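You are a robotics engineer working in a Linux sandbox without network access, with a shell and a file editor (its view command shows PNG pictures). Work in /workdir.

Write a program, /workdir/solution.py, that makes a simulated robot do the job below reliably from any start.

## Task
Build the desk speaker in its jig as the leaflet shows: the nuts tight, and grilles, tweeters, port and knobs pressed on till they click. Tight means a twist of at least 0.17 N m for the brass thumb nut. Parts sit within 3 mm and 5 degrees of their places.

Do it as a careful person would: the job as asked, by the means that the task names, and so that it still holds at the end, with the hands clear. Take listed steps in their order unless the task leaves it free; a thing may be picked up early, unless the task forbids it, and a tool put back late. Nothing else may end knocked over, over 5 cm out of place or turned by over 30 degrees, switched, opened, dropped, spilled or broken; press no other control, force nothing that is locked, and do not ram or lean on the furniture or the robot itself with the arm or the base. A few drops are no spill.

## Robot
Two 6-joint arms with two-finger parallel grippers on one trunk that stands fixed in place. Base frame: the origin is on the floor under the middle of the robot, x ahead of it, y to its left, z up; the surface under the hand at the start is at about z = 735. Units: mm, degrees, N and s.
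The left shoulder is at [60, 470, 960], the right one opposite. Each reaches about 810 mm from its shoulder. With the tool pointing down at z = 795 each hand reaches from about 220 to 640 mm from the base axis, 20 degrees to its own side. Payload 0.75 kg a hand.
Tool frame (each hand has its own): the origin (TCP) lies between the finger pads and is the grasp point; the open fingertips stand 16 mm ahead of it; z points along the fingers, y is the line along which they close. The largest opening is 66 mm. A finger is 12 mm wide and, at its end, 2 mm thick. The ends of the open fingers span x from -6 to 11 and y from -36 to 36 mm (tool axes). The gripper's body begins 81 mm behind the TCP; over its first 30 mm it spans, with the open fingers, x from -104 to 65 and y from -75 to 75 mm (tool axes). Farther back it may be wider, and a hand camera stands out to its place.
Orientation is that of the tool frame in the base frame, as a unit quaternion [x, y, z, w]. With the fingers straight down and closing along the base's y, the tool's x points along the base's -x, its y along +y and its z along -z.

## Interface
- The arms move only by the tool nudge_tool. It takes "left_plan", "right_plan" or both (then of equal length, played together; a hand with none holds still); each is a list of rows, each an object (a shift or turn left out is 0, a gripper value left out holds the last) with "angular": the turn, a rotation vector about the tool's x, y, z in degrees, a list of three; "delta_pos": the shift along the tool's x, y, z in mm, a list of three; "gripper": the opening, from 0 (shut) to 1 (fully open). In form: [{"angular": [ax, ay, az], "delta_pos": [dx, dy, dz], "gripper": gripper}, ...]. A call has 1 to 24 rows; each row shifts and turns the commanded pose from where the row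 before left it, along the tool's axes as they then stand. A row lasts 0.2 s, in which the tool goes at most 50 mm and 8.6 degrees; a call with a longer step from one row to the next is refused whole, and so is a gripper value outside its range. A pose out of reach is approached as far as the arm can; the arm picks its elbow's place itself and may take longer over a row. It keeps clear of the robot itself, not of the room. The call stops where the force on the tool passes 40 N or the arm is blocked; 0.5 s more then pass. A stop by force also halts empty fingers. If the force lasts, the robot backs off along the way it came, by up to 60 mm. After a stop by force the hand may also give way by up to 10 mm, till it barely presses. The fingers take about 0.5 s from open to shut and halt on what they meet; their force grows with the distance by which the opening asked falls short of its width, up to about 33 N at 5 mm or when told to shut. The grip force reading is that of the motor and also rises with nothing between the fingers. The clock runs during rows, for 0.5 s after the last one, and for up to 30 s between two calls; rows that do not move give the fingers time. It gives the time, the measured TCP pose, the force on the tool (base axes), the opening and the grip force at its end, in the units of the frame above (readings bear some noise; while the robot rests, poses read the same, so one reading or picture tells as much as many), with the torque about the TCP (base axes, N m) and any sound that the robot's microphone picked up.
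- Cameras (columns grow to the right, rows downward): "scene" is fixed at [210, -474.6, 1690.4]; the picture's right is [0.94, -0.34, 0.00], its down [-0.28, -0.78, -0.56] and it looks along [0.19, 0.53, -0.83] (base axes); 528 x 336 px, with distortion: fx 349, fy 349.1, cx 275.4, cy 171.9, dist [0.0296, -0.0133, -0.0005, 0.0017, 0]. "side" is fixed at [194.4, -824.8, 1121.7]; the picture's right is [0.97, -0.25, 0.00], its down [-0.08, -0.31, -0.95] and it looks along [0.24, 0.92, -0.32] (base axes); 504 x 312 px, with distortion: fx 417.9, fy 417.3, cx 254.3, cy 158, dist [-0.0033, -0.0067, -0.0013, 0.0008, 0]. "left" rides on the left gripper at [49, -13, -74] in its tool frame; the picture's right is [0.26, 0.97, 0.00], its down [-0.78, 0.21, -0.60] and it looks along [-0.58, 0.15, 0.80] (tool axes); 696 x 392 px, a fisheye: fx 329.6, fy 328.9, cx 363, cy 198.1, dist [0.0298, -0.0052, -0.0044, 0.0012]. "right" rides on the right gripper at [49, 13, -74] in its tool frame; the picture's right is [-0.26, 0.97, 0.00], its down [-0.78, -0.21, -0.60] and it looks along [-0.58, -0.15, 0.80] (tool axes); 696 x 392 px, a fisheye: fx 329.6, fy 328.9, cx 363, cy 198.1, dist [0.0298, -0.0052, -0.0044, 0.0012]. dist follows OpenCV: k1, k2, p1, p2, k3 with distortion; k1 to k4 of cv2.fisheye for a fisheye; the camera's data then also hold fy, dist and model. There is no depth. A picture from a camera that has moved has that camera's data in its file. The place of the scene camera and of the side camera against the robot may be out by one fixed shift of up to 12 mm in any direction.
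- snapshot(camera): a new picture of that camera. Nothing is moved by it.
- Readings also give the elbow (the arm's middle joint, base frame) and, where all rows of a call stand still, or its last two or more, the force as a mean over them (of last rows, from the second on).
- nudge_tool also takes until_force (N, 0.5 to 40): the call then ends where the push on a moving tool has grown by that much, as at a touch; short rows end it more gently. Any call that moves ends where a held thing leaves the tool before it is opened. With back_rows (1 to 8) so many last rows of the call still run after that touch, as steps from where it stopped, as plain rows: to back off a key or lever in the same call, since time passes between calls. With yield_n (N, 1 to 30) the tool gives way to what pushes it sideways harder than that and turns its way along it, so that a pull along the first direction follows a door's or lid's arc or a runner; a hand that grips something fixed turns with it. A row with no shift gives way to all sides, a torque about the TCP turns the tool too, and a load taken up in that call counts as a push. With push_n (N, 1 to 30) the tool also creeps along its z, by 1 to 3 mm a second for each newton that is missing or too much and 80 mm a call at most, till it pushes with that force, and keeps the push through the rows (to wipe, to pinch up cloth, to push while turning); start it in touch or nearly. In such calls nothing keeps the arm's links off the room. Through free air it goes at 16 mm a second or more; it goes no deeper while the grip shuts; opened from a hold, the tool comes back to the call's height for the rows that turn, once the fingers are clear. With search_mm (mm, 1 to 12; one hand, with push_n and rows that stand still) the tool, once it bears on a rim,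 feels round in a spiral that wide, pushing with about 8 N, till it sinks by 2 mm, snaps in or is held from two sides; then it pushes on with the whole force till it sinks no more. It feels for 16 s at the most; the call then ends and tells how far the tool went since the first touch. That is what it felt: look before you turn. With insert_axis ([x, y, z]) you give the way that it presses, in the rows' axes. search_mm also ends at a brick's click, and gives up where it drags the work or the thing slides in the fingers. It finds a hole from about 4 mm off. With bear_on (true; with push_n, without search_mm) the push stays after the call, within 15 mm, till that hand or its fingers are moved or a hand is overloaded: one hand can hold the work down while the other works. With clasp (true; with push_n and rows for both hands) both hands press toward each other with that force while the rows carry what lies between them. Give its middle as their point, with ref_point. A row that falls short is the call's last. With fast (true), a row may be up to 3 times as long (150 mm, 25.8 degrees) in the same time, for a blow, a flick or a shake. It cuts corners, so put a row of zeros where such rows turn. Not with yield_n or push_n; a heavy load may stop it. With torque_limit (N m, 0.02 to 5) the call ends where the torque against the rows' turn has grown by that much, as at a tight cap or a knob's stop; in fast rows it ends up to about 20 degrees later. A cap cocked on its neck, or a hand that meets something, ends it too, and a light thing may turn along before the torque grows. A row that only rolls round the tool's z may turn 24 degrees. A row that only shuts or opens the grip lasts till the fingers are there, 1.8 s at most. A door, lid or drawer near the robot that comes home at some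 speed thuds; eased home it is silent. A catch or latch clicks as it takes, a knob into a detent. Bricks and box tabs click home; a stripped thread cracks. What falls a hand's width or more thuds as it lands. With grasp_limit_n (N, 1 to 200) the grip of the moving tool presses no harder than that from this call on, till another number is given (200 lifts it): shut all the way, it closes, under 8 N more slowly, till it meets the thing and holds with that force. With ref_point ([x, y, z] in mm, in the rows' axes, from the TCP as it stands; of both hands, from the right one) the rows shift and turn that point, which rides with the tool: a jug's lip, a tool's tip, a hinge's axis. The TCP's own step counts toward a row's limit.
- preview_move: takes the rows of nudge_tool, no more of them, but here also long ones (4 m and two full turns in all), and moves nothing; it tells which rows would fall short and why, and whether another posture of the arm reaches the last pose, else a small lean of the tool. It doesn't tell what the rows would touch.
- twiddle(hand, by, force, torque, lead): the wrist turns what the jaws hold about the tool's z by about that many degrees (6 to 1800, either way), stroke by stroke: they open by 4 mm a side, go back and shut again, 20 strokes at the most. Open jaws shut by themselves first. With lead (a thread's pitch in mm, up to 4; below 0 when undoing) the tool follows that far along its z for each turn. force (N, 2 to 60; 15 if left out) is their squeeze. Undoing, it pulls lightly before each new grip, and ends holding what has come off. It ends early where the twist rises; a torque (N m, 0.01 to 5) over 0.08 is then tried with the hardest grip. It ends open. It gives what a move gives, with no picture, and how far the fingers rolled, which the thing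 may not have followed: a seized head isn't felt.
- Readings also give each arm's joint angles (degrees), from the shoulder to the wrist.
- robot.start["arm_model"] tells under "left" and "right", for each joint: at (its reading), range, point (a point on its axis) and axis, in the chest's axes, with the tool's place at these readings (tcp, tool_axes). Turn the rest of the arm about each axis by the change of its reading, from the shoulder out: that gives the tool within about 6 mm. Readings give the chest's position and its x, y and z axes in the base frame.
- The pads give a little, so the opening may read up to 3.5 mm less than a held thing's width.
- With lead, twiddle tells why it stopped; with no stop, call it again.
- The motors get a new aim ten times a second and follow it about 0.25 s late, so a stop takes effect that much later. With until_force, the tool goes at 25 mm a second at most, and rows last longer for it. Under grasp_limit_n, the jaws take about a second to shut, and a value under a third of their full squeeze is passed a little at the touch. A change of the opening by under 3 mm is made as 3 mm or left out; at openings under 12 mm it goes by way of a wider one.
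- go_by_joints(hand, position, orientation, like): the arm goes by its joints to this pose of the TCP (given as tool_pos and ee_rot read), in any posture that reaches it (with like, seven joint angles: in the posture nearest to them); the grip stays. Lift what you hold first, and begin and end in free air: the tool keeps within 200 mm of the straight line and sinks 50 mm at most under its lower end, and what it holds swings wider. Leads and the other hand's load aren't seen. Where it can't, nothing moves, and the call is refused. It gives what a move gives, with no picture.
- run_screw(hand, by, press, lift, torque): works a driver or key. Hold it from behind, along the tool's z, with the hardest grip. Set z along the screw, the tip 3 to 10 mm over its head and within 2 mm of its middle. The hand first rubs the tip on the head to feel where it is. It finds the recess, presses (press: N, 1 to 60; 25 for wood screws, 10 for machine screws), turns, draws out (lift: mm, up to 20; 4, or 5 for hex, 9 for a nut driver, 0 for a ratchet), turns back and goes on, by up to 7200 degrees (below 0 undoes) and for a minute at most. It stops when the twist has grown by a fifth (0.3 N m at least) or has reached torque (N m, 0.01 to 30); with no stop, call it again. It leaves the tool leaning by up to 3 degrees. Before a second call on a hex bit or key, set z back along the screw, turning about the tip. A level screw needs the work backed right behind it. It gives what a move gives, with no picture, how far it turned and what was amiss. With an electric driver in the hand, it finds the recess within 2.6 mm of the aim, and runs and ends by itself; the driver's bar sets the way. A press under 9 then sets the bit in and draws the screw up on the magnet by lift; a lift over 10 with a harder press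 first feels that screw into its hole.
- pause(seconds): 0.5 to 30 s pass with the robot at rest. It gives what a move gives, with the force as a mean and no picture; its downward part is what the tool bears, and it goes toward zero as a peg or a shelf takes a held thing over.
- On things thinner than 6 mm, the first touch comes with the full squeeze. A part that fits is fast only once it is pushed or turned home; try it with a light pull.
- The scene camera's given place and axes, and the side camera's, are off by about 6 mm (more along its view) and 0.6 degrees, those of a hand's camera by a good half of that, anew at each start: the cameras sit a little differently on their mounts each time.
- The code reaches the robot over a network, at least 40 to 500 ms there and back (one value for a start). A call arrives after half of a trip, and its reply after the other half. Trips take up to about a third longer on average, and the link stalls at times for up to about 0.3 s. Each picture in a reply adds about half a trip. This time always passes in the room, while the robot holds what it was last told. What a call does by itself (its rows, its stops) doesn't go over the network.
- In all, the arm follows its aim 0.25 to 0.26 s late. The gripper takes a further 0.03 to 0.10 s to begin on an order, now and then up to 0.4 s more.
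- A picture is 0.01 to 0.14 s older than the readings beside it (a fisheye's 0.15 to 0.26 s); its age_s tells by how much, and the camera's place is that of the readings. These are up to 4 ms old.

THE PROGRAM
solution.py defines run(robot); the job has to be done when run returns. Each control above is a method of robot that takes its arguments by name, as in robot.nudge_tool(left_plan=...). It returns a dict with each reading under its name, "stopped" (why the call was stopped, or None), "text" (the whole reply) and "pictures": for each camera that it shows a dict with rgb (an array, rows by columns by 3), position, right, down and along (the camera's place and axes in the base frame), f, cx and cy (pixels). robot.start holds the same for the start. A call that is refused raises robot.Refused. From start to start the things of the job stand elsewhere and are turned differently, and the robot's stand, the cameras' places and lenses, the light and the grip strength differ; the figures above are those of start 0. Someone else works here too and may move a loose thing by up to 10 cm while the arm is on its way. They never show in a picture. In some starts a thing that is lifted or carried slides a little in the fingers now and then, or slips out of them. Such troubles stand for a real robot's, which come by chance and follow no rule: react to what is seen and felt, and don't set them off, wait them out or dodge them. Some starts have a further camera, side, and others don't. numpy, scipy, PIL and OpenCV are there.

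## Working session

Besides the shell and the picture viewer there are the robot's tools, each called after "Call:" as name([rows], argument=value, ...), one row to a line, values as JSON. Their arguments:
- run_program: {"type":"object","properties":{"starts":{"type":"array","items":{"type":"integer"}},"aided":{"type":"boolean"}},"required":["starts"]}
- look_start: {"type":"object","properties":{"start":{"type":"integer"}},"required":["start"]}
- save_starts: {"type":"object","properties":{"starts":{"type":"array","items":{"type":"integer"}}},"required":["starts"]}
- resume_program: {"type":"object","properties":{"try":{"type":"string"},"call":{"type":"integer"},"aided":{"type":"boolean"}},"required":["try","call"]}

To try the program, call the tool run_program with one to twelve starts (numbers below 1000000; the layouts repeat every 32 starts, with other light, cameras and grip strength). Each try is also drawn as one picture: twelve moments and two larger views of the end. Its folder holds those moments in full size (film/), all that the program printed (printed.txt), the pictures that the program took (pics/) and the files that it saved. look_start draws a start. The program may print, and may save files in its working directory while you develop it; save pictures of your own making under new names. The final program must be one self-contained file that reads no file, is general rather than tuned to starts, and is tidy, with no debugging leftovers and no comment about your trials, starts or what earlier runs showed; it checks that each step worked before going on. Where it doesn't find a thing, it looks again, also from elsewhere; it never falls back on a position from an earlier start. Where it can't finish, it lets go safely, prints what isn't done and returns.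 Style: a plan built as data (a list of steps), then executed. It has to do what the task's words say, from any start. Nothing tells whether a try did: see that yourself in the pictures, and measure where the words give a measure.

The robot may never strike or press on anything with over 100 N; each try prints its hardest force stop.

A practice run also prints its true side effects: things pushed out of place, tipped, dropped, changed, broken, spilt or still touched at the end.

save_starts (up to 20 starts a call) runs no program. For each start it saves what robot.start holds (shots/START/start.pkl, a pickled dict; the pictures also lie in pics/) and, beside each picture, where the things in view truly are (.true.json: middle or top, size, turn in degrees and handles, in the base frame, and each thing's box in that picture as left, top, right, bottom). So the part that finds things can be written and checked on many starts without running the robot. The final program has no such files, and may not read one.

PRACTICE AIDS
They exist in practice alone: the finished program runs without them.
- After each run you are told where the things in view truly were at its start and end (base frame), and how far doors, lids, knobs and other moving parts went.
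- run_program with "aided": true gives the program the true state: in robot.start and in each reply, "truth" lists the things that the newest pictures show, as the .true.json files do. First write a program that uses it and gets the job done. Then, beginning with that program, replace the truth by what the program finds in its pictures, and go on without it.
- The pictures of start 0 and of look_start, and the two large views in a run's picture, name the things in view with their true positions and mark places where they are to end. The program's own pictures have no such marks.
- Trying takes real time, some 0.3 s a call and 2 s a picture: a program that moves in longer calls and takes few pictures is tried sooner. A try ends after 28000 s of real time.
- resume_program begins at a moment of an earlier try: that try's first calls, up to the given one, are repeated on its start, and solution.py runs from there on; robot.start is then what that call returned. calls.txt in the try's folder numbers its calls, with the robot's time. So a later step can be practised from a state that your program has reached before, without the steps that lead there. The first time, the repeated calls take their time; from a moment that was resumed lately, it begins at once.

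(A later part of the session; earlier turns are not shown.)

```bash
cd /workdir; cat src/d_models.py src/e_kin.py
```

```text
# ---------------------------------------------------------------------------------------------
# The kit. Each part's origin is the middle of its underside, its axes are the cabinet's when fitted
# ---------------------------------------------------------------------------------------------

GREY, PLY, WALNUT, SHADOW = (165, 165, 162), (235, 190, 130), (125, 85, 55), (45, 35, 25)
BLACK, BRASS, SILVER, WHITE = (35, 33, 32), (215, 165, 45), (215, 215, 215), (235, 232, 222)
RED, GREEN, BLUE, FOAM = (200, 25, 28), (20, 125, 55), (15, 100, 200), (215, 200, 105)

CABINET_FOOT = TABLE - 0.7
FLOOR, RIM, FACE, STUD_TOP, SHAFT_TOP = 8.8, 69.7, 78.7, 87.0, 89.8
SIGNS = (1, -1)
STUDS = [(-50, 120), (50, 120), (-50, -120), (50, -120)]


def cabinet_solids():
    solids = [box((-61, 61), (-131, 131), (0, FLOOR), (200, 160, 110), False)]
    solids += [cylinder(x, y, (RIM, STUD_TOP), 5, SILVER) for x, y in STUDS]
    for s in SIGNS:
        solids += [box((s * 61, s * 70), (-140, 140), (0, RIM), WALNUT),
                   box((-61, 61), (s * 131, s * 140), (0, RIM), WALNUT),
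                   box((s * 60.99, s * 61), (-131, 131), (FLOOR, FLOOR + 0.01), WALNUT),
                   box((-61, 61), (s * 130.99, s * 131), (FLOOR, FLOOR + 0.01), WALNUT),
                   cylinder(16, s * 21, (FLOOR, 17.7), 4, (170, 115, 20)),
                   box((-48.2, -3.8), (s * 33.9, s * 36.7), (FLOOR, 16.3), BLACK),
                   box((-48.2, -45.4), (s * 14.4, s * 36.7), (FLOOR, 16.3), BLACK),
                   box((-6.6, -3.8), (s * 14.4, s * 36.7), (FLOOR, 16.3), BLACK)]
        for u in SIGNS:
            solids += [box((u * 39.3, u * 61), (s * 109.3, s * 131), (FLOOR, RIM), PLY)]
            solids += [box((u * 55.1, u * 61), (s * 42 + k * 3.4, s * 42 + k * 8.5), (FLOOR, 66.9), PLY)
                       for k in SIGNS]
    return solids


def baffle_solids():
    holes = [(-26, 0, 28)] + [(x, y, 6.3) for x, y in STUDS]
    for s in SIGNS:
        holes += [(-18, s * 78, 42), (38, s * 78, 24), (39, s * 16, 9)]
    return [box((-70, 70), (-140, 140), (0, 9), (245, 195, 125))] + [spot(x, y, 9, d, SHADOW) for x, y, d in holes]


def amplifier_solids():
    solids = [box((-22, 22), (-28, 28), (0, 2), GREEN), box((-18, -4), (-11, 11), (2, 17), BLACK)]
    for s in SIGNS:
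        solids += [box((2, 18), span(s * 16, 16), (2, 26), (200, 205, 205)),
                   cylinder(10, s * 16, (26, 81), 6, (190, 190, 185)), spot(-13, s * 21, 2, 4.5, (90, 90, 80))]
    return solids


class Grip:
    """Where the fingertips go on a part, and how the hand may be turned there."""

    def __init__(self, point, width, yaws=(0,), leans=(0,), pitches=(0, 8, 16, 24, 32, 40, -10, -20, -30)):
        self.point, self.width = np.array(point, float), width
        self.turns = [(yaw, pitch, lean) for yaw in yaws for pitch in pitches for lean in leans]

    def tool(self, yaw, pitch, lean):
        """The tool's pose in the part's axes, with the fingertips' lowest corner at the grip's height."""
        R = pointing(yaw, pitch, lean)
        return pose(self.point + TIP_HALF_WIDTH * abs(R[2, 0]) * UP - R @ TIP, R)


class Kind:
    """A sort of part. outline: the height and size of its plainest rim; period: its symmetry."""

    def __init__(self, name, solids, outline, colour, period, grips, spacing=2.0, foot=TABLE, weight=0.3, squeeze=200):
        self.name, self.shape, self.colour = name, Shape(solids, spacing), np.array(colour, float)
        self.level, self.size, self.period, self.grips = outline[0], outline[1:], period, grips
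        self.foot, self.weight, self.squeeze = foot, weight, squeeze
        self.round = len(self.size) == 1
        self.height = self.shape.high[2]
        self.radius = self.size[0] / 2 if self.round else float(np.hypot(*self.shape.high[:2]))
        self.middle = self.height / 2 * UP


def round_kind(name, solids, level, diameter, colour, grip_height):
    return Kind(name, solids, (level, diameter), colour, 15, [Grip((0, 0, grip_height), diameter)], 1.5)


CABINET = Kind("cabinet", cabinet_solids(), (RIM, 140, 280), (150, 110, 70), 180, [], 3.0)
BAFFLE = Kind("baffle", baffle_solids(), (9, 140, 280), PLY, 360, [Grip((-53.8, 0, -1), 32.5, (90, -90), pitches=(0, 8, 16, 24, 30))],
              3.0, foot=TABLE + 20, weight=2.0)
AMPLIFIER = Kind("amplifier", amplifier_solids(), (2, 44, 56), (70, 125, 85), 360, [
    Grip((10, s * 16, 64), 6, range(0, 360, 30)) for s in SIGNS])
BATTERY = Kind("battery", [box(span(0, 35), span(0, 64), (1, 18), BLUE),
                           box(span(0, 16), span(0, 50), (18, 19), WHITE)],
               (17, 37, 66), (100, 150, 210), 180, [Grip((0, 0, 10), 37, (90,), (-9, -6, 6, 9))], weight=0.9)
DIVIDER = Kind("divider", [box(span(0, 120.8), span(0, 6), (0, 60), PLY)], (60, 120.8, 6), PLY, 180, [
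    Grip((x, 0, 45), 6) for x in (0, 15, -15, 30, -30)], foot=TABLE + 5)
PAD = Kind("pad", [box(span(0, 78), span(0, 46), (0, 28), FOAM)], (28, 78, 46), FOAM, 180, [
    Grip((x, 0, 17), 46, leans=(-3, 0, 3)) for x in (0, 14, -14)], 3.0, weight=0.0, squeeze=6)
NUT = round_kind("nut", [cylinder(0, 0, (0, 3.4), 12, BRASS, False), cylinder(0, 0, (3.4, 12.5), 24.6, BRASS),
                         spot(0, 0, 12.5, 5.4, SHADOW)], 12.5, 24.6, BRASS, 3.5)
DRIVER = round_kind("driver", [cylinder(0, 0, (0, 11), 31, BLACK), cylinder(0, 0, (11, 16), 33, BLACK, False),
                               cylinder(0, 0, (16, 21), 38, BLACK, False), cylinder(0, 0, (21, 29), 51, SILVER)],
                    29, 51, SILVER, 22.5)
GRILLE = round_kind("grille", [cylinder(0, 0, (0, 15), 58.5, (45, 45, 45))], 15, 58.5, (60, 60, 60), 4.0)
TWEETER = round_kind("tweeter", [cylinder(0, 0, (0, 11), 22.5, BLACK), cylinder(0, 0, (11, 19.5), 32.5, SILVER),
                                 spot(0, 0, 19.5, 21, (70, 68, 68))], 19.5, 32.5, (130, 130, 130), 12.5)
PORT = round_kind("port", [cylinder(0, 0, (0, 35), 26.5, BLACK), cylinder(0, 0, (35, 42), 36, (50, 48, 46)),
                           spot(0, 0, 42, 27, (12, 12, 12))], 42, 36, BLACK, 36.5)
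KNOB = round_kind("knob", [cylinder(0, 0, (0, 15.7), 20, RED)], 15.7, 20, RED, 5.0)

RACK_SLOTS = (22, -22)
RACK = Shape([box(span(0, 84), (y + s * 3.5, y + s * 13), (-5, 18), WALNUT, False) for s in SIGNS for y in RACK_SLOTS])
FULL_RACK = Kind("divider rack", RACK.solids + [box(span(0, 120.8), span(y, 6), (0, 60), PLY) for y in RACK_SLOTS],
                 (60, 120.8, 50), (150, 115, 70), 180, [], 3.0, foot=DIVIDER.foot)
REST = Shape([box(span(0, 140), span(0, 280), (-20, -0.1), GREY)])
JIG = Shape([box((u * 45, u * 95), (s * 115, s * 165), (0, 20), PLY) for u in SIGNS for s in SIGNS])

# ---------------------------------------------------------------------------------------------
# The hand, in tool axes
# ---------------------------------------------------------------------------------------------

FULL_OPENING = 66.0
TIP = np.array([4.5, 0.0, 14.5])
TIP_HALF_WIDTH = 5.0
# Sections through a finger: z, its two ends along x, and its two faces outward of the opening.
FINGER = [(14.3, (-0.5, 9.5), (0.0, 1.8)), (-38.0, (-19.0, 20.1), (4.8, 22.9)),
          (-50.0, (-23.5, 28.0), (5.0, 36.0)), (-81.0, (-34.0, 30.0), (6.0, 38.0))]
HAND_BOXES = [((-104, 65), (-75, 75), (-140, -81)), ((33, 68), (-35, 35), (-90, -66))]


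def finger_pieces(width):
    """The corners of the convex pieces of both fingers."""
    return [np.array([(x, s * (width / 2 + y), z) for z, xs, ys in pair for x in xs for y in ys])
            for s in SIGNS for pair in zip(FINGER, FINGER[1:])]


class FingerOutline:
    """The dark outline of the open fingers, as a hand's own camera sees it."""

    def __init__(self, width):
        (z0, x0, y0), (z1, x1, y1) = FINGER[:2]
        lines = [((x1[0], y1[0], z1), (x0[0], y0[0], z0), 18), ((x0[0], y0[0], z0), (x0[1], y0[0], z0), 4),
                 ((x0[1], y0[1] * 0.7, z0), (x1[1], y1[1], z1), 22)]
        rows = []
        for s in SIGNS:
            for start, end, count in lines:
                start, end = ((np.add(p, (0, width / 2, 0))) * (1, s, 1) for p in (start, end))
                along = np.linspace(0, 1, count + 2)[1:-1, None]
                rows.append(np.c_[start + along * (end - start), np.tile(-s * unit(end - start), (count, 1))])
        self.rows = np.vstack(rows)

    def seen(self, view, T, others=(), most=None):
        return self.rows, unit(np.ones((len(self.rows), 3)))


def hand_points(width):
    """Points spread over the fingers and over the underside of the hand's body."""
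    points = []
    for (z0, xs0, ys0), (z1, xs1, ys1) in zip(FINGER, FINGER[1:]):
        for s in np.linspace(0, 1, int((z0 - z1) / 3.5)):
            xs, ys = np.add(xs0, s * np.subtract(xs1, xs0)), np.add(ys0, s * np.subtract(ys1, ys0))
            points += [(x, sign * (width / 2 + y), z0 + s * (z1 - z0))
                       for x in np.linspace(*xs, 5) for y in ys for sign in SIGNS]
    for xs, ys, zs in HAND_BOXES:
        points += [(x, y, zs[1]) for x in np.linspace(*xs, 12) for y in np.linspace(*ys, 10)]
    return np.array(points)

# ---------------------------------------------------------------------------------------------
# The arms' geometry, and what the cameras teach about where the hands truly are
# ---------------------------------------------------------------------------------------------

SIDES = ("left", "right")
SHOULDER = {"left": np.array([60.0, 470.0, 960.0]), "right": np.array([60.0, -470.0, 960.0])}
UPPER_ARM, FOREARM, HAND = np.array([59.55, 0.0, 300.0]), 300.0, 199.7
LONGEST_STRETCH, STRAIGHTEST_ELBOW = 603.0, 35.0
JOINT_SIGNS = {"left": np.array([-1, 1, 1, -1, 1, -1]), "right": np.ones(6)}
FINGERS_DOWN = np.diag([-1.0, 1.0, -1.0])


def pointing(yaw=0.0, pitch=0.0, lean=0.0):
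    """Fingers down, pitched away from the camera's side, leaning along the closing line."""
    return rot_z(yaw) @ rot((lean, 0, 0)) @ rot_y(-pitch) @ FINGERS_DOWN


def chain(side, q):
    """A point on each joint's axis, the axes, and the tool's pose."""
    waist = rot_z(q[0])
    upper = waist @ rot_y(q[1])
    fore = upper @ rot_y(q[2])
    rolled = fore @ rot_z(q[3])
    bent = rolled @ rot_y(q[4])
    elbow = SHOULDER[side] + upper @ UPPER_ARM
    wrist = elbow + FOREARM * fore[:, 2]
    points = np.array([SHOULDER[side], SHOULDER[side], elbow, wrist, wrist, wrist])
    axes = np.array([UP, waist[:, 1], waist[:, 1], fore[:, 2], rolled[:, 1], bent[:, 2]])
    return points, axes, pose(wrist + HAND * bent[:, 2], bent @ rot_z(q[5]))


def wrist_of(T):
    return T[:3, 3] - HAND * T[:3, 2]


def stretch(side, T):
    return float(np.linalg.norm(wrist_of(T) - SHOULDER[side]))


def joints_of(side, T, longest=605.7):
    """The six joint angles that give the pose, or come nearest to it."""
    w = wrist_of(T) - SHOULDER[side]
    upper, crook = np.linalg.norm(UPPER_ARM), np.arctan2(UPPER_ARM[0], UPPER_ARM[2])
    cosine = (min(w @ w, longest ** 2) - upper ** 2 - FOREARM ** 2) / (2 * upper * FOREARM)
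    bend = np.arccos(np.clip(cosine, -1, 1))
    lift = np.arctan2(np.hypot(w[0], w[1]), w[2]) - np.arctan2(FOREARM * np.sin(bend), upper + FOREARM * cosine)
    arm = np.degrees([np.arctan2(w[1], w[0]), lift - crook, bend + crook])
    M = (rot_z(arm[0]) @ rot_y(arm[1] + arm[2])).T @ T[:3, :3]
    hand = np.arctan2(M[1, 2], M[0, 2]), np.arccos(np.clip(M[2, 2], -1, 1)), np.arctan2(M[2, 1], -M[2, 0])
    return np.r_[arm, np.degrees(hand)]


def jacobian(side, q, point):
    """How a point of the hand shifts (mm) and turns (degrees) for a degree of each joint."""
    points, axes, _ = chain(side, q)
    return np.vstack([np.radians(np.cross(axes, point - points)).T, axes.T])


def blended_joints(side, angles, T):
    """The joint angles that best agree with their own coarse readings and with the tool's read pose."""
    q = np.array(angles, float)[[0, 1, 3, 4, 5, 6]] * JOINT_SIGNS[side]
    tool = chain(side, q)[2]
    weights = 1 / np.array([0.06, 0.06, 0.06, 0.06, 0.06, 0.06])
    J = jacobian(side, q, tool[:3, 3]) * weights[:, None]
    return q + np.linalg.solve(J.T @ J + np.eye(6) / 0.035 ** 2, J.T @ (twist_between(tool, T, tool[:3, 3]) * weights))


def weight_torques(side, q):
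    """The torque (N m) of the arm's own weight about each joint."""
    points, axes, tool = chain(side, q)
    centres = np.array([(points[1] + 2 * points[2]) / 3, (points[2] + points[3]) / 2, apply(tool, (-15, 0, -115))])
    masses = np.array([0.8, 0.75, 0.9]) * (np.array([1, 2, 5]) >= np.arange(6)[:, None])
    arms = masses @ centres - masses.sum(1)[:, None] * points
    return 0.00981 * (arms[:, 0] * axes[:, 1] - arms[:, 1] * axes[:, 0])


def picture_pose(picture):
    axes = np.array([picture["right"], picture["down"], picture["along"]], float).T
    return pose(picture["position"], Rotation.from_matrix(axes).as_matrix())


class Calibration:
    """A Kalman filter over each arm's joint offsets, its sag, its camera's turn, and the cabinet's place."""

    ARM_GUESS = [0, 0, 0, 0, 0, 0, 0, 0, -0.3, 0, -0.15, 0]
    ARM_DOUBT = [2.0, 1.5, 2.0, 2.0, 2.0, 2.0, 0.12, 0.2, 0.5, 0.3, 0.3, 0.3]
    MISFIT = np.diag(np.square([0.7, 0.7, 0.7, 0.15, 0.15, 0.15]))
    USUAL_TORQUES = np.array([7.5, 3.5, 0.15])

    def __init__(self):
        self.x = np.r_[self.ARM_GUESS * 2, 0.0, 0.0, 0.0]
        self.P = np.diag(np.square(self.ARM_DOUBT * 2 + [30.0, 30.0, 5.0]))
        self.mount = {}

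    def _own(self, side, x=None):
        return (self.x if x is None else x)[12 * SIDES.index(side):][:12]

    def _errors(self, side, q, x=None):
        own = self._own(side, x)
        errors = own[:6].copy()
        errors[[1, 2, 4]] += own[6:9] * (weight_torques(side, q)[[1, 2, 4]] - self.USUAL_TORQUES)
        return errors

    def tool(self, side, q, x=None):
        """The true pose of the tool when the joints read q."""
        return chain(side, q + self._errors(side, q, x))[2]

    def camera(self, side, q, x=None):
        return self.tool(side, q, x) @ turned(self.mount[side], rot(self._own(side, x)[9:]), TIP)

    def joints(self, side, T):
        """What the joints read when the tool is truly at T."""
        true = joints_of(side, T, LONGEST_STRETCH)
        return true - self._errors(side, true - self._errors(side, true))

    def longest(self, side):
        """How far the wrist truly is from the shoulder at the straightest that the elbow goes."""
        return stretch(side, chain(side, np.array([0, 0, STRAIGHTEST_ELBOW + self._own(side)[2], 0, 0, 0]))[2])

    def cabinet(self, x=None):
        x = self.x if x is None else x
        return upright(x[24], x[25], CABINET_FOOT, x[26])

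    def _sighting(self, side, q, x, seen):
        camera = self.camera(side, q, x)
        return twist_between(self.cabinet(x), camera @ seen, camera[:3, 3])

    def _slopes(self, side, q, x, seen):
        now = self._sighting(side, q, x, seen)
        H = np.zeros((6, 27))
        for i in [*range(12 * SIDES.index(side), 12 * SIDES.index(side) + 12), 24, 25, 26]:
            H[:, i] = (self._sighting(side, q, x + 0.01 * np.eye(27)[i], seen) - now) * 100
        return now, H

    def doubt(self, side, q):
        """The covariance of where the cabinet shows, as a twist about the camera."""
        H = self._slopes(side, q, self.x, inv(self.camera(side, q)) @ self.cabinet())[1]
        return H @ self.P @ H.T + self.MISFIT

    def learn(self, side, q, seen, information):
        """Takes in a sighting: the cabinet's pose in the camera's axes."""
        noise = np.linalg.inv(information + 1e-3 * np.eye(6)) + self.MISFIT
        x = self.x
        for _ in range(3):
            miss, H = self._slopes(side, q, x, seen)
            gain = self.P @ H.T @ np.linalg.inv(H @ self.P @ H.T + noise)
            x = self.x + gain @ (H @ (x - self.x) - miss)
        self.x, self.P = x, self.P - gain @ H @ self.P


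def find_mount(picture, given):
    """The camera's true pose in tool axes, from where the open fingers show in its picture."""
    view, fingers = View(picture, given), FingerOutline(FULL_OPENING)
    starts = [pose((x, y, z)) for x in (0, -4, 4) for y in (0, -3, 3) for z in (-2, 2)]
    fits = [view.fit(fingers, start, [2.5, 2.5, 2.5, 0.25, 0.25, 0.25], view.eye, (), (12, 8, 5, 3, 2), pose())
            for start in starts]
    best = max(fits, key=lambda fit: fit.share)
    return inv(best.T) @ given, best.share
```

```bash
cd /workdir; cat src/g_arms.py
```

```text
# ---------------------------------------------------------------------------------------------
# Moving the soft arms
# ---------------------------------------------------------------------------------------------

JOINT_STIFFNESS = np.array([0.75, 4.6, 4.0, 0.18, 0.7, 0.18])
TRAVEL, GENTLE, CREEP = 32.0, 12.0, 3.5  # millimetres a row
TURN_SPEED = 6.5  # degrees a row
MOST_ROWS = 24


class Trouble(Exception):
    """Something did not go as planned."""


def joint_lag(side, q, heading):
    """How far each joint's command has to lead it while it moves in its heading."""
    weight = weight_torques(side, q)
    sag = np.array([0, -0.14, 0, 0, 0, 0]) - weight * (0, 0.126, 0.125, 0.3, 0.2, 0)
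    return sag + heading * np.array([0.15, 0.18 + 0.083 * weight[1], 0.36, 0.15, 0.17, 0.14])


def lead_for(side, q, force, point):
    """How far each joint's command has to lead it for a point of the hand to press with that force."""
    J = jacobian(side, q, apply(chain(side, q)[2], point))
    return np.degrees(J[:3].T @ force) / 1000 / JOINT_STIFFNESS


def yaw_and_tilt(T):
    R = T[:3, :3] @ FINGERS_DOWN
    return yaw_of(R), rotvec(rot_z(-yaw_of(R)) @ R)


def within_reach(side, T, longest):
    """The pose, drawn level toward the shoulder till the arm reaches it."""
    w = wrist_of(T) - SHOULDER[side]
    excess = np.hypot(w[0], w[1]) - np.sqrt(max(longest ** 2 - w[2] ** 2, 1))
    return shifted(T, -max(excess, 0) * unit(w * (1, 1, 0)))


def straight(side, A, B, longest):
    """The path from A to B. It turns the way round that keeps the last joint in its range."""
    (yaw_a, tilt_a), (yaw_b, tilt_b) = yaw_and_tilt(A), yaw_and_tilt(B)
    joints = joints_of(side, B) - joints_of(side, A)
    turn = joints[0] - joints[5] + wrap(yaw_b - yaw_a - joints[0] + joints[5])

    def at(s):
        R = rot_z(yaw_a + s * turn) @ rot(tilt_a + s * (tilt_b - tilt_a)) @ FINGERS_DOWN
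        return within_reach(side, pose(A[:3, 3] + s * (B[:3, 3] - A[:3, 3]), R), longest)
    return at


def paced(path, speed):
    """Poses along a path, one for each row, in runs that start and end softly."""
    marks = np.linspace(0, 1, 21)
    poses = [path(s) for s in marks]
    steps = [twist_between(A, B, A[:3, 3]) for A, B in zip(poses, poses[1:])]
    effort = np.cumsum([0] + [max(np.linalg.norm(step[:3]) / speed, np.linalg.norm(step[3:]) / TURN_SPEED, 1e-6)
                              for step in steps])
    runs = int(np.ceil(effort[-1] / 18))
    count = int(np.ceil(effort[-1] / runs + 1.6))
    ramp = np.minimum(np.arange(count), np.arange(count)[::-1]) + 1
    share = np.cumsum(np.minimum(ramp / 3, 1))
    return [[path(s) for s in np.interp((run + share / share[-1]) / runs * effort[-1], effort, marks)]
            for run in range(runs)]


def rows_between(A, B):
    step = inv(A) @ B
    turn = rotvec(step[:3, :3])
    count = int(max(np.linalg.norm(step[:3, 3]) / 49, np.linalg.norm(turn) / 8.5)) + 1
    return [{"delta_pos": (rot(-turn * k / count) @ step[:3, 3] / count).tolist(), "angular": (turn / count).tolist()}
            for k in range(count)]


class Arms:
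    """Takes the hands to true poses: it leads each joint by its friction and sag, and trims what is left."""

    def __init__(self, robot):
        self.robot, self.reply = robot, robot.start
        self.calibration = Calibration()
        self.given = {side: inv(self.reading(side)) @ picture_pose(robot.start["pictures"][side]) for side in SIDES}
        self.command = {side: self.joints(side) for side in SIDES}
        self.heading = {side: np.zeros(6) for side in SIDES}
        self.lag_known = dict.fromkeys(SIDES, False)
        self.command_known = dict.fromkeys(SIDES, False)
        self.load = dict.fromkeys(SIDES, (0.0, TIP))
        self.clicks = 0

    def reading(self, side):
        return pose(self.reply[side + "_tool_pos"], Rotation.from_quat(self.reply[side + "_ee_rot"]).as_matrix())

    def joints(self, side):
        return joints_of(side, self.reading(side))

    def tool(self, side):
        return self.calibration.tool(side, self.joints(side))

    def width(self, side):
        return float(self.reply[side + "_width"])

    def force(self, side):
        return np.array(self.reply.get(side + "_mean force", self.reply[side + "_force"]), float)

    def call(self, control, **arguments):
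        try:
            self.reply = getattr(self.robot, control)(**arguments)
        except self.robot.Refused as refusal:
            raise Trouble(f"{control} was refused: {refusal}") from refusal
        self.clicks += "click" in self.reply["text"]
        return self.reply

    def lose_command(self, side):
        """After a call that moved the command by itself, it is taken to be where the hand is."""
        self.command[side] = self.joints(side)
        self.command_known[side] = self.lag_known[side] = False

    def regain_command(self, side):
        """Puts the command at a known pose. The hand has to be in free air."""
        if not self.command_known[side]:
            q = self.joints(side)
            q = q + joint_lag(side, q, np.zeros(6))
            T = chain(side, q)[2]
            self.call("go_by_joints", hand=side, position=T[:3, 3].tolist(), like=list(self.reply[side + "_joint angles"]),
                      orientation=Rotation.from_matrix(T[:3, :3]).as_quat().tolist())
            self.command[side], self.command_known[side] = q, True

    def play(self, commands, opening=None, rest=0, **options):
        """Runs each hand through its joint commands. Tells whether all rows ran."""
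        plans = {}
        for side, path in commands.items():
            poses = [chain(side, q)[2] for q in (self.command[side], *path)]
            plans[side] = [row for A, B in zip(poses, poses[1:]) for row in rows_between(A, B)] or [{}]
            self.command[side] = (self.command[side], *path)[-1]
            if opening is not None:
                plans[side][0]["gripper"] = float(np.clip(opening / FULL_OPENING, 0, 1))
        length = max(map(len, plans.values())) + rest
        for first in range(0, length, MOST_ROWS):
            reply = self.call("nudge_tool", **options, **{
                side + "_plan": (rows + [{}] * (length - len(rows)))[first:first + MOST_ROWS]
                for side, rows in plans.items()})
            if reply["stopped"] or "out of reach" in reply["text"]:
                for side in plans:
                    self.lose_command(side)
                return False
        return True

    def lead(self, side, path, fine):
        """The commands that take the joints through a path of readings."""
        def usual(q, heading):
            weight, middle = self.load[side]
            return joint_lag(side, q, heading) + lead_for(side, q, weight * UP, middle)

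        reached, heading = self.joints(side), self.heading[side]
        extra = self.command[side] - reached - usual(reached, heading)
        extra = np.clip(extra, -0.4, 0.4) * (fine and self.lag_known[side])
        commands = []
        for q in path:
            moving = np.abs(q - reached) > 0.025
            turning = moving & (np.sign(q - reached) != heading)
            heading, extra = np.where(turning, np.sign(q - reached), heading), np.where(turning, 0, extra)
            reached = np.where(moving, q, reached)
            commands.append(q + usual(q, heading) + extra)
        self.heading[side], self.lag_known[side] = heading, fine
        return commands

    def path(self, side, A, B):
        return straight(side, A, B, self.calibration.longest(side))

    def follow(self, side, path, speed, opening=None, rest=0, **options):
        runs = paced(path, speed)
        for run in runs:
            commands = self.lead(side, [self.calibration.joints(side, T) for T in run], speed <= GENTLE)
            if not self.play({side: commands}, opening, rest if run is runs[-1] else 0, **options):
                return False
        return True

    def go(self, side, T, speed=TRAVEL, opening=None, rest=0, **options):
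        """Moves a hand straight to a true pose. Tells whether nothing stopped it."""
        return self.follow(side, self.path(side, self.tool(side), T), speed, opening, rest, **options)

    def go_both(self, goals, rest=0):
        self.play({side: self.lead(side, [self.calibration.joints(side, T) for run in paced(
            self.path(side, self.tool(side), goal), TRAVEL) for T in run], False)
            for side, goal in goals.items()}, rest=rest)

    def rise(self, side, height, speed=GENTLE, **options):
        return self.go(side, lifted(self.tool(side), height), speed, **options)

    def miss(self, side, T, point):
        """The twist about a point of the hand that is still wanting to the pose."""
        now = self.tool(side)
        return twist_between(now, T, apply(now, point))

    def settle(self, side, T, point=TIP, within=0.35, turn_within=0.4):
        """Trims the hand onto a pose: a wide miss with the whole arm, a small level one with the wrist."""
        for _ in range(6):
            miss = self.miss(side, T, point)
            trace("miss", miss)
            if np.linalg.norm(miss[:2]) > 2.2 or abs(miss[2]) > 2.0 or np.linalg.norm(miss[3:5]) > 1.2:
                self.go(side, T, GENTLE, rest=1)
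            elif np.linalg.norm(miss[:2]) > within or abs(miss[5]) > turn_within:
                q = self.joints(side)
                J = jacobian(side, q, apply(chain(side, q)[2], point))[[0, 1, 5], 3:]
                change = np.r_[0, 0, 0, np.linalg.solve(J.T @ J + 0.01 * np.eye(3), J.T @ miss[[0, 1, 5]])]
                kept = self.command[side]
                commands = self.lead(side, [q + 0.5 * change, q + change], True)
                self.play({side: [np.r_[kept[:3], command[3:]] for command in commands]}, rest=1)
            else:
                return

    def press(self, side, T, force, point, rows=8):
        """Bears down toward a pose with a force, at a point of the hand."""
        end = self.calibration.joints(side, T)
        push = lead_for(side, end, -force * UP, point)
        heading = np.where(np.abs(push) > 0.2, np.sign(push), self.heading[side])
        goal = end + joint_lag(side, end, heading) + push
        self.heading[side], self.lag_known[side] = heading, False
        return self.play({side: np.linspace(self.command[side], goal, rows + 1)[1:]}, rest=3)

    def open_to(self, side, opening):
        self.play({side: []}, opening)

    def shut(self, side, squeeze):
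        self.play({side: []}, 0, grasp_limit_n=squeeze)
        self.lag_known[side] = False

    def look(self, side):
        """A picture of a hand's camera. The hand has to be at rest."""
        try:
            picture = self.robot.snapshot(camera=side)["pictures"][side]
        except self.robot.Refused as refusal:
            raise Trouble(f"no picture: {refusal}") from refusal
        return HandView(self.calibration, side, picture, self.given[side], self.width(side))


class HandView(View):
    """A picture with the joint readings that it was taken at, and with the fingers masked."""

    def __init__(self, calibration, side, picture, given, width):
        self.side, self.q = side, joints_of(side, picture_pose(picture) @ inv(given))
        super().__init__(picture, calibration.camera(side, self.q))
        self.tool = calibration.tool(side, self.q)
        for corners in finger_pieces(width):
            self.hide(apply(self.tool, corners))
        self.gains = white_balance(self)

    def recalibrate(self, calibration):
        self.T, self.tool = calibration.camera(self.side, self.q), calibration.tool(self.side, self.q)
```

```bash
cd /workdir; cat src/f_find.py src/h_bench.py src/i_plan.py
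```

```text
# ---------------------------------------------------------------------------------------------
# Finding parts in a picture
# ---------------------------------------------------------------------------------------------

class Plan:
    """A picture redrawn from above for one height, with the direction of its edges."""

    def __init__(self, view, z, region, step):
        (x0, x1), (y0, y1) = region
        self.origin, self.step = np.array([x0, y0]), step
        columns, rows = int((x1 - x0) / step / 8) + 1, int((y1 - y0) / step / 8) + 1
        x, y = np.meshgrid(x0 + step * (8 * np.arange(columns) + 3.5), y0 + step * (8 * np.arange(rows) + 3.5))
        pixels = view.project(np.dstack([x, y, z + 0 * x])).astype(np.float32)
        pixels = cv2.resize(pixels, (8 * columns, 8 * rows), interpolation=cv2.INTER_LINEAR)
        self.image = cv2.GaussianBlur(cv2.remap(view.image, pixels, None, cv2.INTER_LINEAR), (0, 0), 0.7)
        self.shown = cv2.erode(cv2.remap(view.free, pixels, None, cv2.INTER_NEAREST), np.ones((3, 3)))
        dx, dy = (cv2.Sobel(self.image, cv2.CV_32F, a, 1 - a) / 8 for a in (1, 0))
        xx, xy, yy = (dx * dx).sum(2), (dx * dy).sum(2), (dy * dy).sum(2)
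        faint = np.square(0.018 * (np.linalg.norm(self.image, axis=2) + 60))
        self.field = [part * self.shown / (xx + yy + faint) for part in (xx - yy, 2 * xy)]

    def outline_scores(self, size, yaw):
        """How well an outline of this size and turn matches the edges about each place."""
        if len(size) == 1:
            normal = np.linspace(0, 2 * np.pi, 90, False)
            points = size[0] / 2 * np.c_[np.cos(normal), np.sin(normal)]
        else:
            a, b = (np.arange(-length / 2 + 1, length / 2, 1.0) for length in size)
            points = np.vstack([np.c_[a, 0 * a + s * size[1] / 2] for s in SIGNS]
                               + [np.c_[0 * b + s * size[0] / 2, b] for s in SIGNS]) @ rot_z(yaw)[:2, :2].T
            normal = np.radians(yaw + np.r_[np.full(2 * len(a), 90), np.zeros(2 * len(b))])
        cells = np.rint(points / self.step).astype(int)
        half = np.abs(cells).max()
        total = 0
        for field, weights in zip(self.field, (np.cos(2 * normal), np.sin(2 * normal))):
            kernel = np.zeros((2 * half + 1, 2 * half + 1), np.float32)
            np.add.at(kernel, (cells[:, 1] + half, cells[:, 0] + half), weights / len(points))
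            total = total + cv2.filter2D(field, -1, kernel, borderType=cv2.BORDER_CONSTANT)
        return total


def colour_gap(seen, expected):
    """How unlike two colours are: hue counts for much, brightness for little."""
    a, b = np.log(seen + 25), np.log(expected + 25)
    light = (a - b).mean(-1)
    hue = np.linalg.norm(a - b - light[..., None], axis=-1)
    vivid = np.linalg.norm(b - b.mean(-1, keepdims=True), axis=-1)
    return np.hypot(hue / (0.22 + 0.55 * vivid), light / 0.9)


def white_balance(view):
    """The gains that make the table look grey."""
    colours = view.image[::4, ::4][view.free[::4, ::4] > 0]
    dull = colours[(np.ptp(colours, axis=1) < 0.16 * colours.max(1)) & (colours.mean(1) > 70)]
    return np.array(GREY) / np.median(dull, 0) if len(dull) > 200 else np.ones(3)


def likeness(view, shape, T, others=()):
    """The share of the shape's pixels in sight that have its colours, and the share in sight."""
    ends = np.array([shape.low, shape.high])
    corners = view.project(apply(T, [(x, y, z) for x in ends[:, 0] for y in ends[:, 1] for z in ends[:, 2]]))
    pixels = np.dstack(np.meshgrid(*np.linspace(corners.min(0), corners.max(0), 28).T)).reshape(-1, 2)
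    rays = view.rays(pixels)
    whole = np.isfinite(shape.cast(apply(inv(T), view.eye), rays @ T[:3, :3])[0])
    _, colours, which = cast_scene([(shape, T), *others], view.eye, rays)
    shown = (which == 0) & view.shows(pixels)
    if shown.sum() < 5:
        return 0.0, 0.0
    gaps = colour_gap(view.sample(pixels[shown]) * view.gains, colours[shown])
    return float(np.mean(1 / (1 + gaps ** 4))), shown.sum() / whole.sum()


def candidates(view, kind, region, foot=TABLE, yaws=None, most=6, free=lambda T: True):
    """Places where the picture shows the outline and the colour of a kind of part."""
    step = 3.0 if kind.radius > 100 else 1.5
    plan = Plan(view, foot + kind.level, region, step)
    inner = max(3, int(0.6 * min(kind.size) / step))
    fitting = colour_gap(cv2.blur(plan.image, (inner, inner)) * view.gains, kind.colour) < 1.6
    if not (fitting & (plan.shown > 0)).any():
        return []
    if yaws is None:
        yaws = [0] if kind.round else np.arange(0, 180, max(3, 300 / kind.radius))
    scores = np.array([plan.outline_scores(kind.size, yaw) for yaw in yaws])
    best = scores.max(0) * fitting
    apart = 2 * int(max(8, min(kind.size) / 3) / step) + 1
    peaks = np.argwhere((best == cv2.dilate(best, np.ones((apart, apart)))) & (best > 0.2))
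    found = [(best[v, u], upright(*(plan.origin + step * np.array([u, v])), foot, yaws[scores[:, v, u].argmax()]))
             for v, u in peaks[np.argsort(-best[tuple(peaks.T)])[:8 * most]]]
    return [(score, T) for score, T in found if free(T)][:most]

# ---------------------------------------------------------------------------------------------
# The bench: what lies where
# ---------------------------------------------------------------------------------------------

CABINET_REGION = ((300, 700), (-250, 320))
KIT_REGION = ((-250, 170), (-545, 520))  # from the cabinet; another job's things lie beyond
STANDS_BEGIN, TRUNK_FRONT = 165.0, 185.0
# In the order in which they are looked for: how many the kit has, and the least quality of a sighting.
KIT = {BAFFLE: (1, 0.42), GRILLE: (2, 0.42), TWEETER: (2, 0.45), NUT: (4, 0.5), KNOB: (2, 0.45), BATTERY: (1, 0.3),
       PORT: (1, 0.52), DRIVER: (2, 0.45), AMPLIFIER: (1, 0.3), FULL_RACK: (1, 0.35), PAD: (2, 0.45)}


class Part:
    def __init__(self, kind, T):
        self.kind, self.T, self.fitted = kind, T, False


def covers(shape, T, point, margin):
    """Whether a point lies within a margin of a shape's footprint."""
    local = apply(inv(T), point)[:2]
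    if not len(shape.boxes):
        return np.linalg.norm(local) < shape.high[0] + margin
    return bool(np.all((local > shape.low[:2] - margin) & (local < shape.high[:2] + margin)))


def quality(view, kind, fit, others):
    like, in_sight = likeness(view, kind.shape, fit.T, others)
    return fit.share * like * min(1.0, in_sight / 0.6)


def sightings(view, kind, region, others, foot=None, taken=()):
    """The poses at which a picture shows a part of this kind, each with its quality."""
    def free(T):
        return not any(covers(shape, U, T[:3, 3], 0.6 * min(kind.size) / 2) for shape, U in taken)

    found = []
    for _, T in candidates(view, kind, region, kind.foot if foot is None else foot, free=free):
        leeway = [5, 5, 1.5, 0.3, 0.3, 0.01 if kind.round else 6]
        fits = [view.fit(kind.shape, T @ upright(0, 0, 0, yaw), leeway, None, others, (4, 3, 2))
                for yaw in ((0, 180) if kind.period == 360 else (0,))]
        found.append(max(((quality(view, kind, fit, others), fit.T) for fit in fits), key=lambda pair: pair[0]))
    return found


def best_places(found, least, apart):
    """Joins the sightings of one thing. Those that several pictures agree on come first."""
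    places = []
    for score, T in sorted(found, key=lambda pair: -pair[0]):
        twin = next((place for place in places if distance(place[1], T) < apart), None)
        if twin is not None:
            twin[0].append(score)
        elif score > least:
            places.append(([score], T))
    places.sort(key=lambda place: -place[0][0] - 0.3 * sum(place[0][1:2]))
    trace("places", [(np.round(scores[:3], 2).tolist(), T[:2, 3].round().tolist()) for scores, T in places])
    return [T for _, T in places]


class Bench:
    def __init__(self, calibration):
        self.calibration, self.parts, self.fixtures = calibration, [], []

    @property
    def cabinet(self):
        return self.calibration.cabinet()

    def of_kind(self, kind):
        return [part for part in self.parts if part.kind is kind]

    def lacking(self):
        return [kind for kind, (count, _) in KIT.items()
                if len(self.of_kind(DIVIDER if kind is FULL_RACK else kind)) < count]

    def things(self, *without):
        """Everything that may hide something else, as pairs of shape and pose."""
        return [(CABINET.shape, self.cabinet)] + [
            (part.kind.shape, part.T) for part in self.parts if part not in without]

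    def region(self):
        return np.array(KIT_REGION) + self.cabinet[:2, 3:]

    def find_cabinet(self, views):
        fits = [(view.search(CABINET.shape, T, [12, 12, 12, 4, 4, 4], view.eye, 16), view) for view in views
                for _, T in candidates(view, CABINET, CABINET_REGION, yaws=np.arange(-30, 31, 3), most=3)]
        fit, view = max(fits, key=lambda pair: pair[0].share * min(pair[0].count, 400), default=(Fit(None), None))
        trace("cabinet", fit.share, fit.count)
        if fit.share < 0.62 or fit.count < 200:
            return False
        self.calibration.x[24:] = *fit.T[:2, 3], yaw_of(fit.T)
        self.calibration.learn(view.side, view.q, inv(view.T) @ fit.T, fit.information)
        return True

    def calibrate(self, views):
        """Learns the arms' errors from where the empty cabinet shows in the pictures."""
        for view in sorted(views, key=lambda view: np.linalg.norm(view.eye - self.cabinet[:3, 3])):
            view.recalibrate(self.calibration)
            fit = view.search(CABINET.shape, self.cabinet, [12, 12, 12, 4, 4, 4], view.eye, 50)
            trace("calibrate", view.side, fit.share, fit.count, twist_between(self.cabinet, fit.T, view.eye))
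            if fit.share > 0.55 and fit.count > 100:
                self.calibration.learn(view.side, view.q, inv(view.T) @ fit.T, fit.information)

    def find_parts(self, views):
        """Adds the parts that are still lacking, as far as the pictures show them."""
        for view in views:
            view.recalibrate(self.calibration)
        for kind in self.lacking():
            least = KIT[kind][1]
            region, things = self.region(), self.things()
            if kind.foot > TABLE or kind is PAD:
                region[0, 1] -= 45
            found = [pair for view in views for pair in sightings(view, kind, region, things, taken=things + self.fixtures)]
            trace("kind", kind.name)
            for T in best_places(found, least, max(14, 0.4 * min(kind.size))):
                if kind in self.lacking() and not any(
                        covers(kind.shape, part.T, T[:3, 3], 12) for part in self.of_kind(kind)):
                    self.add(kind, upright(*T[:2, 3], kind.foot, yaw_of(T)))

    def add(self, kind, T):
        if kind is FULL_RACK:
            self.fixtures.append((RACK, T))
            self.parts += [Part(DIVIDER, T @ pose((0, y, 0))) for y in RACK_SLOTS]
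        else:
            self.fixtures += [(REST, T)] if kind is BAFFLE else []
            self.parts.append(Part(kind, T))

    def relief(self, *without):
        return Relief(self.things(*without) + self.fixtures + [(JIG, self.cabinet)], self.cabinet[0, 3] + STANDS_BEGIN)


class Relief:
    """A map of the heights of the things on the bench, as they are and grown by some margins."""

    CORNER, CELLS = np.array([100, -800]), (750, 1600)
    MARGINS, PENALTIES = (0, 2, 5, 11), np.array([20.0, 3.0, 1.2, 0.5])

    def __init__(self, things, stands):
        self.stands = stands
        heights = np.full(self.CELLS[::-1], TABLE - 1, np.float32)
        tops = [(apply(T, size[5] * UP)[2], self._outline(kind, size, T))
                for shape, T in things for kind, size, _, _ in shape.solids]
        for top, outline in sorted(tops, key=lambda pair: pair[0]):
            cv2.fillConvexPoly(heights, np.rint(16 * (outline - self.CORNER)).astype(np.int32), float(top), shift=4)
        self.heights = np.array([cv2.dilate(heights, cv2.getStructuringElement(cv2.MORPH_ELLIPSE, (2 * m + 1,) * 2))
                                 for m in self.MARGINS])

    @staticmethod
    def _outline(kind, size, T):
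        if kind == "box":
            return apply(T, size[[[0, 1, 5], [3, 1, 5], [3, 4, 5], [0, 4, 5]]])[:, :2]
        angle = np.linspace(0, 2 * np.pi, 20, False)
        return apply(T, size[[0, 1, 5]] + size[3] * np.c_[np.cos(angle), np.sin(angle), 0 * angle])[:, :2]

    def depths(self, points):
        """How far the points lie below the surface at the most, for each margin."""
        cells = np.clip(np.rint(points[:, :2] - self.CORNER).astype(int), 0, np.array(self.CELLS) - 1)
        return (self.heights[:, cells[:, 1], cells[:, 0]] - points[:, 2]).max(1)

    def overreach(self, points):
        """How far the points reach into where the leaflet and the other stands may be."""
        high = points[points[:, 2] > TABLE + 30]
        return (high[:, 0] - self.stands - np.minimum(0.3 * (high[:, 2] - TABLE), 35)).max(initial=0)

    def penalty(self, points):
        """What it counts against a pose that its points come near things, the stands or the trunk."""
        near = 0.08 * max(0, TRUNK_FRONT - points[:, 0].min())
        return self.PENALTIES @ np.clip(self.depths(points) / 8, 0, 5) ** 0.5 + 0.15 * self.overreach(points) + near

# ---------------------------------------------------------------------------------------------
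# Choosing how to hold a part, and by which way it gets to its place
# ---------------------------------------------------------------------------------------------

PICK_SLACK, RELEASE_SLACK = 11.0, 6.0
RELAY_COST = 5.0


class Hold:
    """A hand on a part. G is the tool's pose in the part's axes."""

    def __init__(self, side, grip, turn):
        self.side, self.grip, self.pitch, self.G = side, grip, turn[1], grip.tool(*turn)


class Leg:
    """One carry. Its two poses are those of the part, turned within its symmetry as the hold needs."""

    def __init__(self, cost, hold=None, source=None, target=None, final=True):
        self.cost, self.hold, self.source, self.target, self.final = cost, hold, source, target, final


def posture_cost(side, T, rise, longest):
    """What it counts against a pose that the arm is near its limits there or straight above it."""
    spare = longest - max(stretch(side, T), stretch(side, lifted(T, rise)))
    if spare < 2:
        return np.inf
    _, lift, elbow, roll, bend, spin = joints_of(side, T)
    if lift > 65 or elbow > 165 or abs(roll) > 115 or not 24 < bend < 118 or abs(spin) > 158:
        return np.inf
    return max(0, 16 - spare) / 6 + max(0, 50 - bend) / 12 + (spin / 110) ** 2


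def shortlist(table):
    """The two cheapest holds for each arm and pitch, the cheapest first."""
    holds = []
    for hold in sorted(table, key=lambda hold: table[hold][0]):
        if sum((other.side, other.pitch) == (hold.side, hold.pitch) for other in holds) < 2:
            holds.append(hold)
    return holds


class Planner:
    def __init__(self, bench, part):
        self.bench, self.part, self.kind, self.relief = bench, part, part.kind, bench.relief(part)
        self.longest = {side: bench.calibration.longest(side) for side in SIDES}
        self.points = {slack: hand_points(min(FULL_OPENING, self.kind.grips[0].width + slack))
                       for slack in (PICK_SLACK, RELEASE_SLACK)}

    def costs(self, holds, T, rise, slack):
        """For each hold that works on the part at T: its cost, and the part's best turn for it."""
        turns = [T @ upright(0, 0, 0, yaw) for yaw in range(0, 360, self.kind.period)]
        table = {}
        for hold in holds:
            for U in turns:
                tool = U @ hold.G
                cost = posture_cost(hold.side, tool, rise, self.longest[hold.side]) + 0.05 * max(hold.pitch, -2 * hold.pitch)
                if cost < table.get(hold, (np.inf,))[0]:
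                    cost += self.relief.penalty(apply(tool, self.points[slack]))
                    if cost < table.get(hold, (np.inf,))[0]:
                        table[hold] = cost, U
        return table

    def free_spots(self):
        """Places on the table between the arms where the part may be put down for a while."""
        if self.kind.foot > TABLE:
            return []
        x, y = self.bench.cabinet[:2, 3]
        angle = np.linspace(0, 2 * np.pi, 24, False)
        disc = np.vstack([r * np.c_[np.cos(angle), np.sin(angle), 0 * angle]
                          for r in np.linspace(0, self.kind.radius, 5)])
        spots = [upright(x - back, aside, TABLE) for aside in sorted(range(-200, 201, 20), key=abs)
                 for back in (190, 165, 140, 115)]
        spots = [T for T in spots if self.relief.depths(apply(T, disc))[-1] < 0]
        chosen = []
        for T in spots:
            if all(distance(T, U) > 30 for U in chosen):
                chosen.append(T)
        return [T @ upright(0, 0, 0, yaw) for T in chosen[:12] for yaw in range(0, self.kind.period, 30)]

    def first_leg(self, target, rise, stops=(), avoid=()):
        """The first carry of the best way to the target, straight or by a stop where the grip is changed."""
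        holds = [Hold(side, grip, turn) for side in SIDES for grip in self.kind.grips for turn in grip.turns]
        taking = self.costs(holds, self.part.T, self.kind.height + 10, PICK_SLACK)
        giving = self.costs(holds, target, rise, RELEASE_SLACK)
        legs = [Leg(taking[hold][0] + giving[hold][0], hold, taking[hold][1], giving[hold][1])
                for hold in taking if hold in giving]
        best = min(legs, key=lambda leg: leg.cost, default=Leg(np.inf))
        first, second = shortlist(taking), shortlist(giving)
        if first and second and best.cost > taking[first[0]][0] + giving[second[0]][0] + RELAY_COST:
            for stop in [*stops, *self.free_spots()]:
                down = self.costs(first, stop, self.kind.height + 15, RELEASE_SLACK)
                up = self.costs(second, stop, self.kind.height + 15, PICK_SLACK)
                onward = RELAY_COST + min((up[hold][0] + giving[hold][0] for hold in up), default=np.inf)
                for hold, (cost, U) in down.items():
                    if taking[hold][0] + cost + onward < best.cost:
                        best = Leg(taking[hold][0] + cost + onward, hold, taking[hold][1], U, final=False)
        return best
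```

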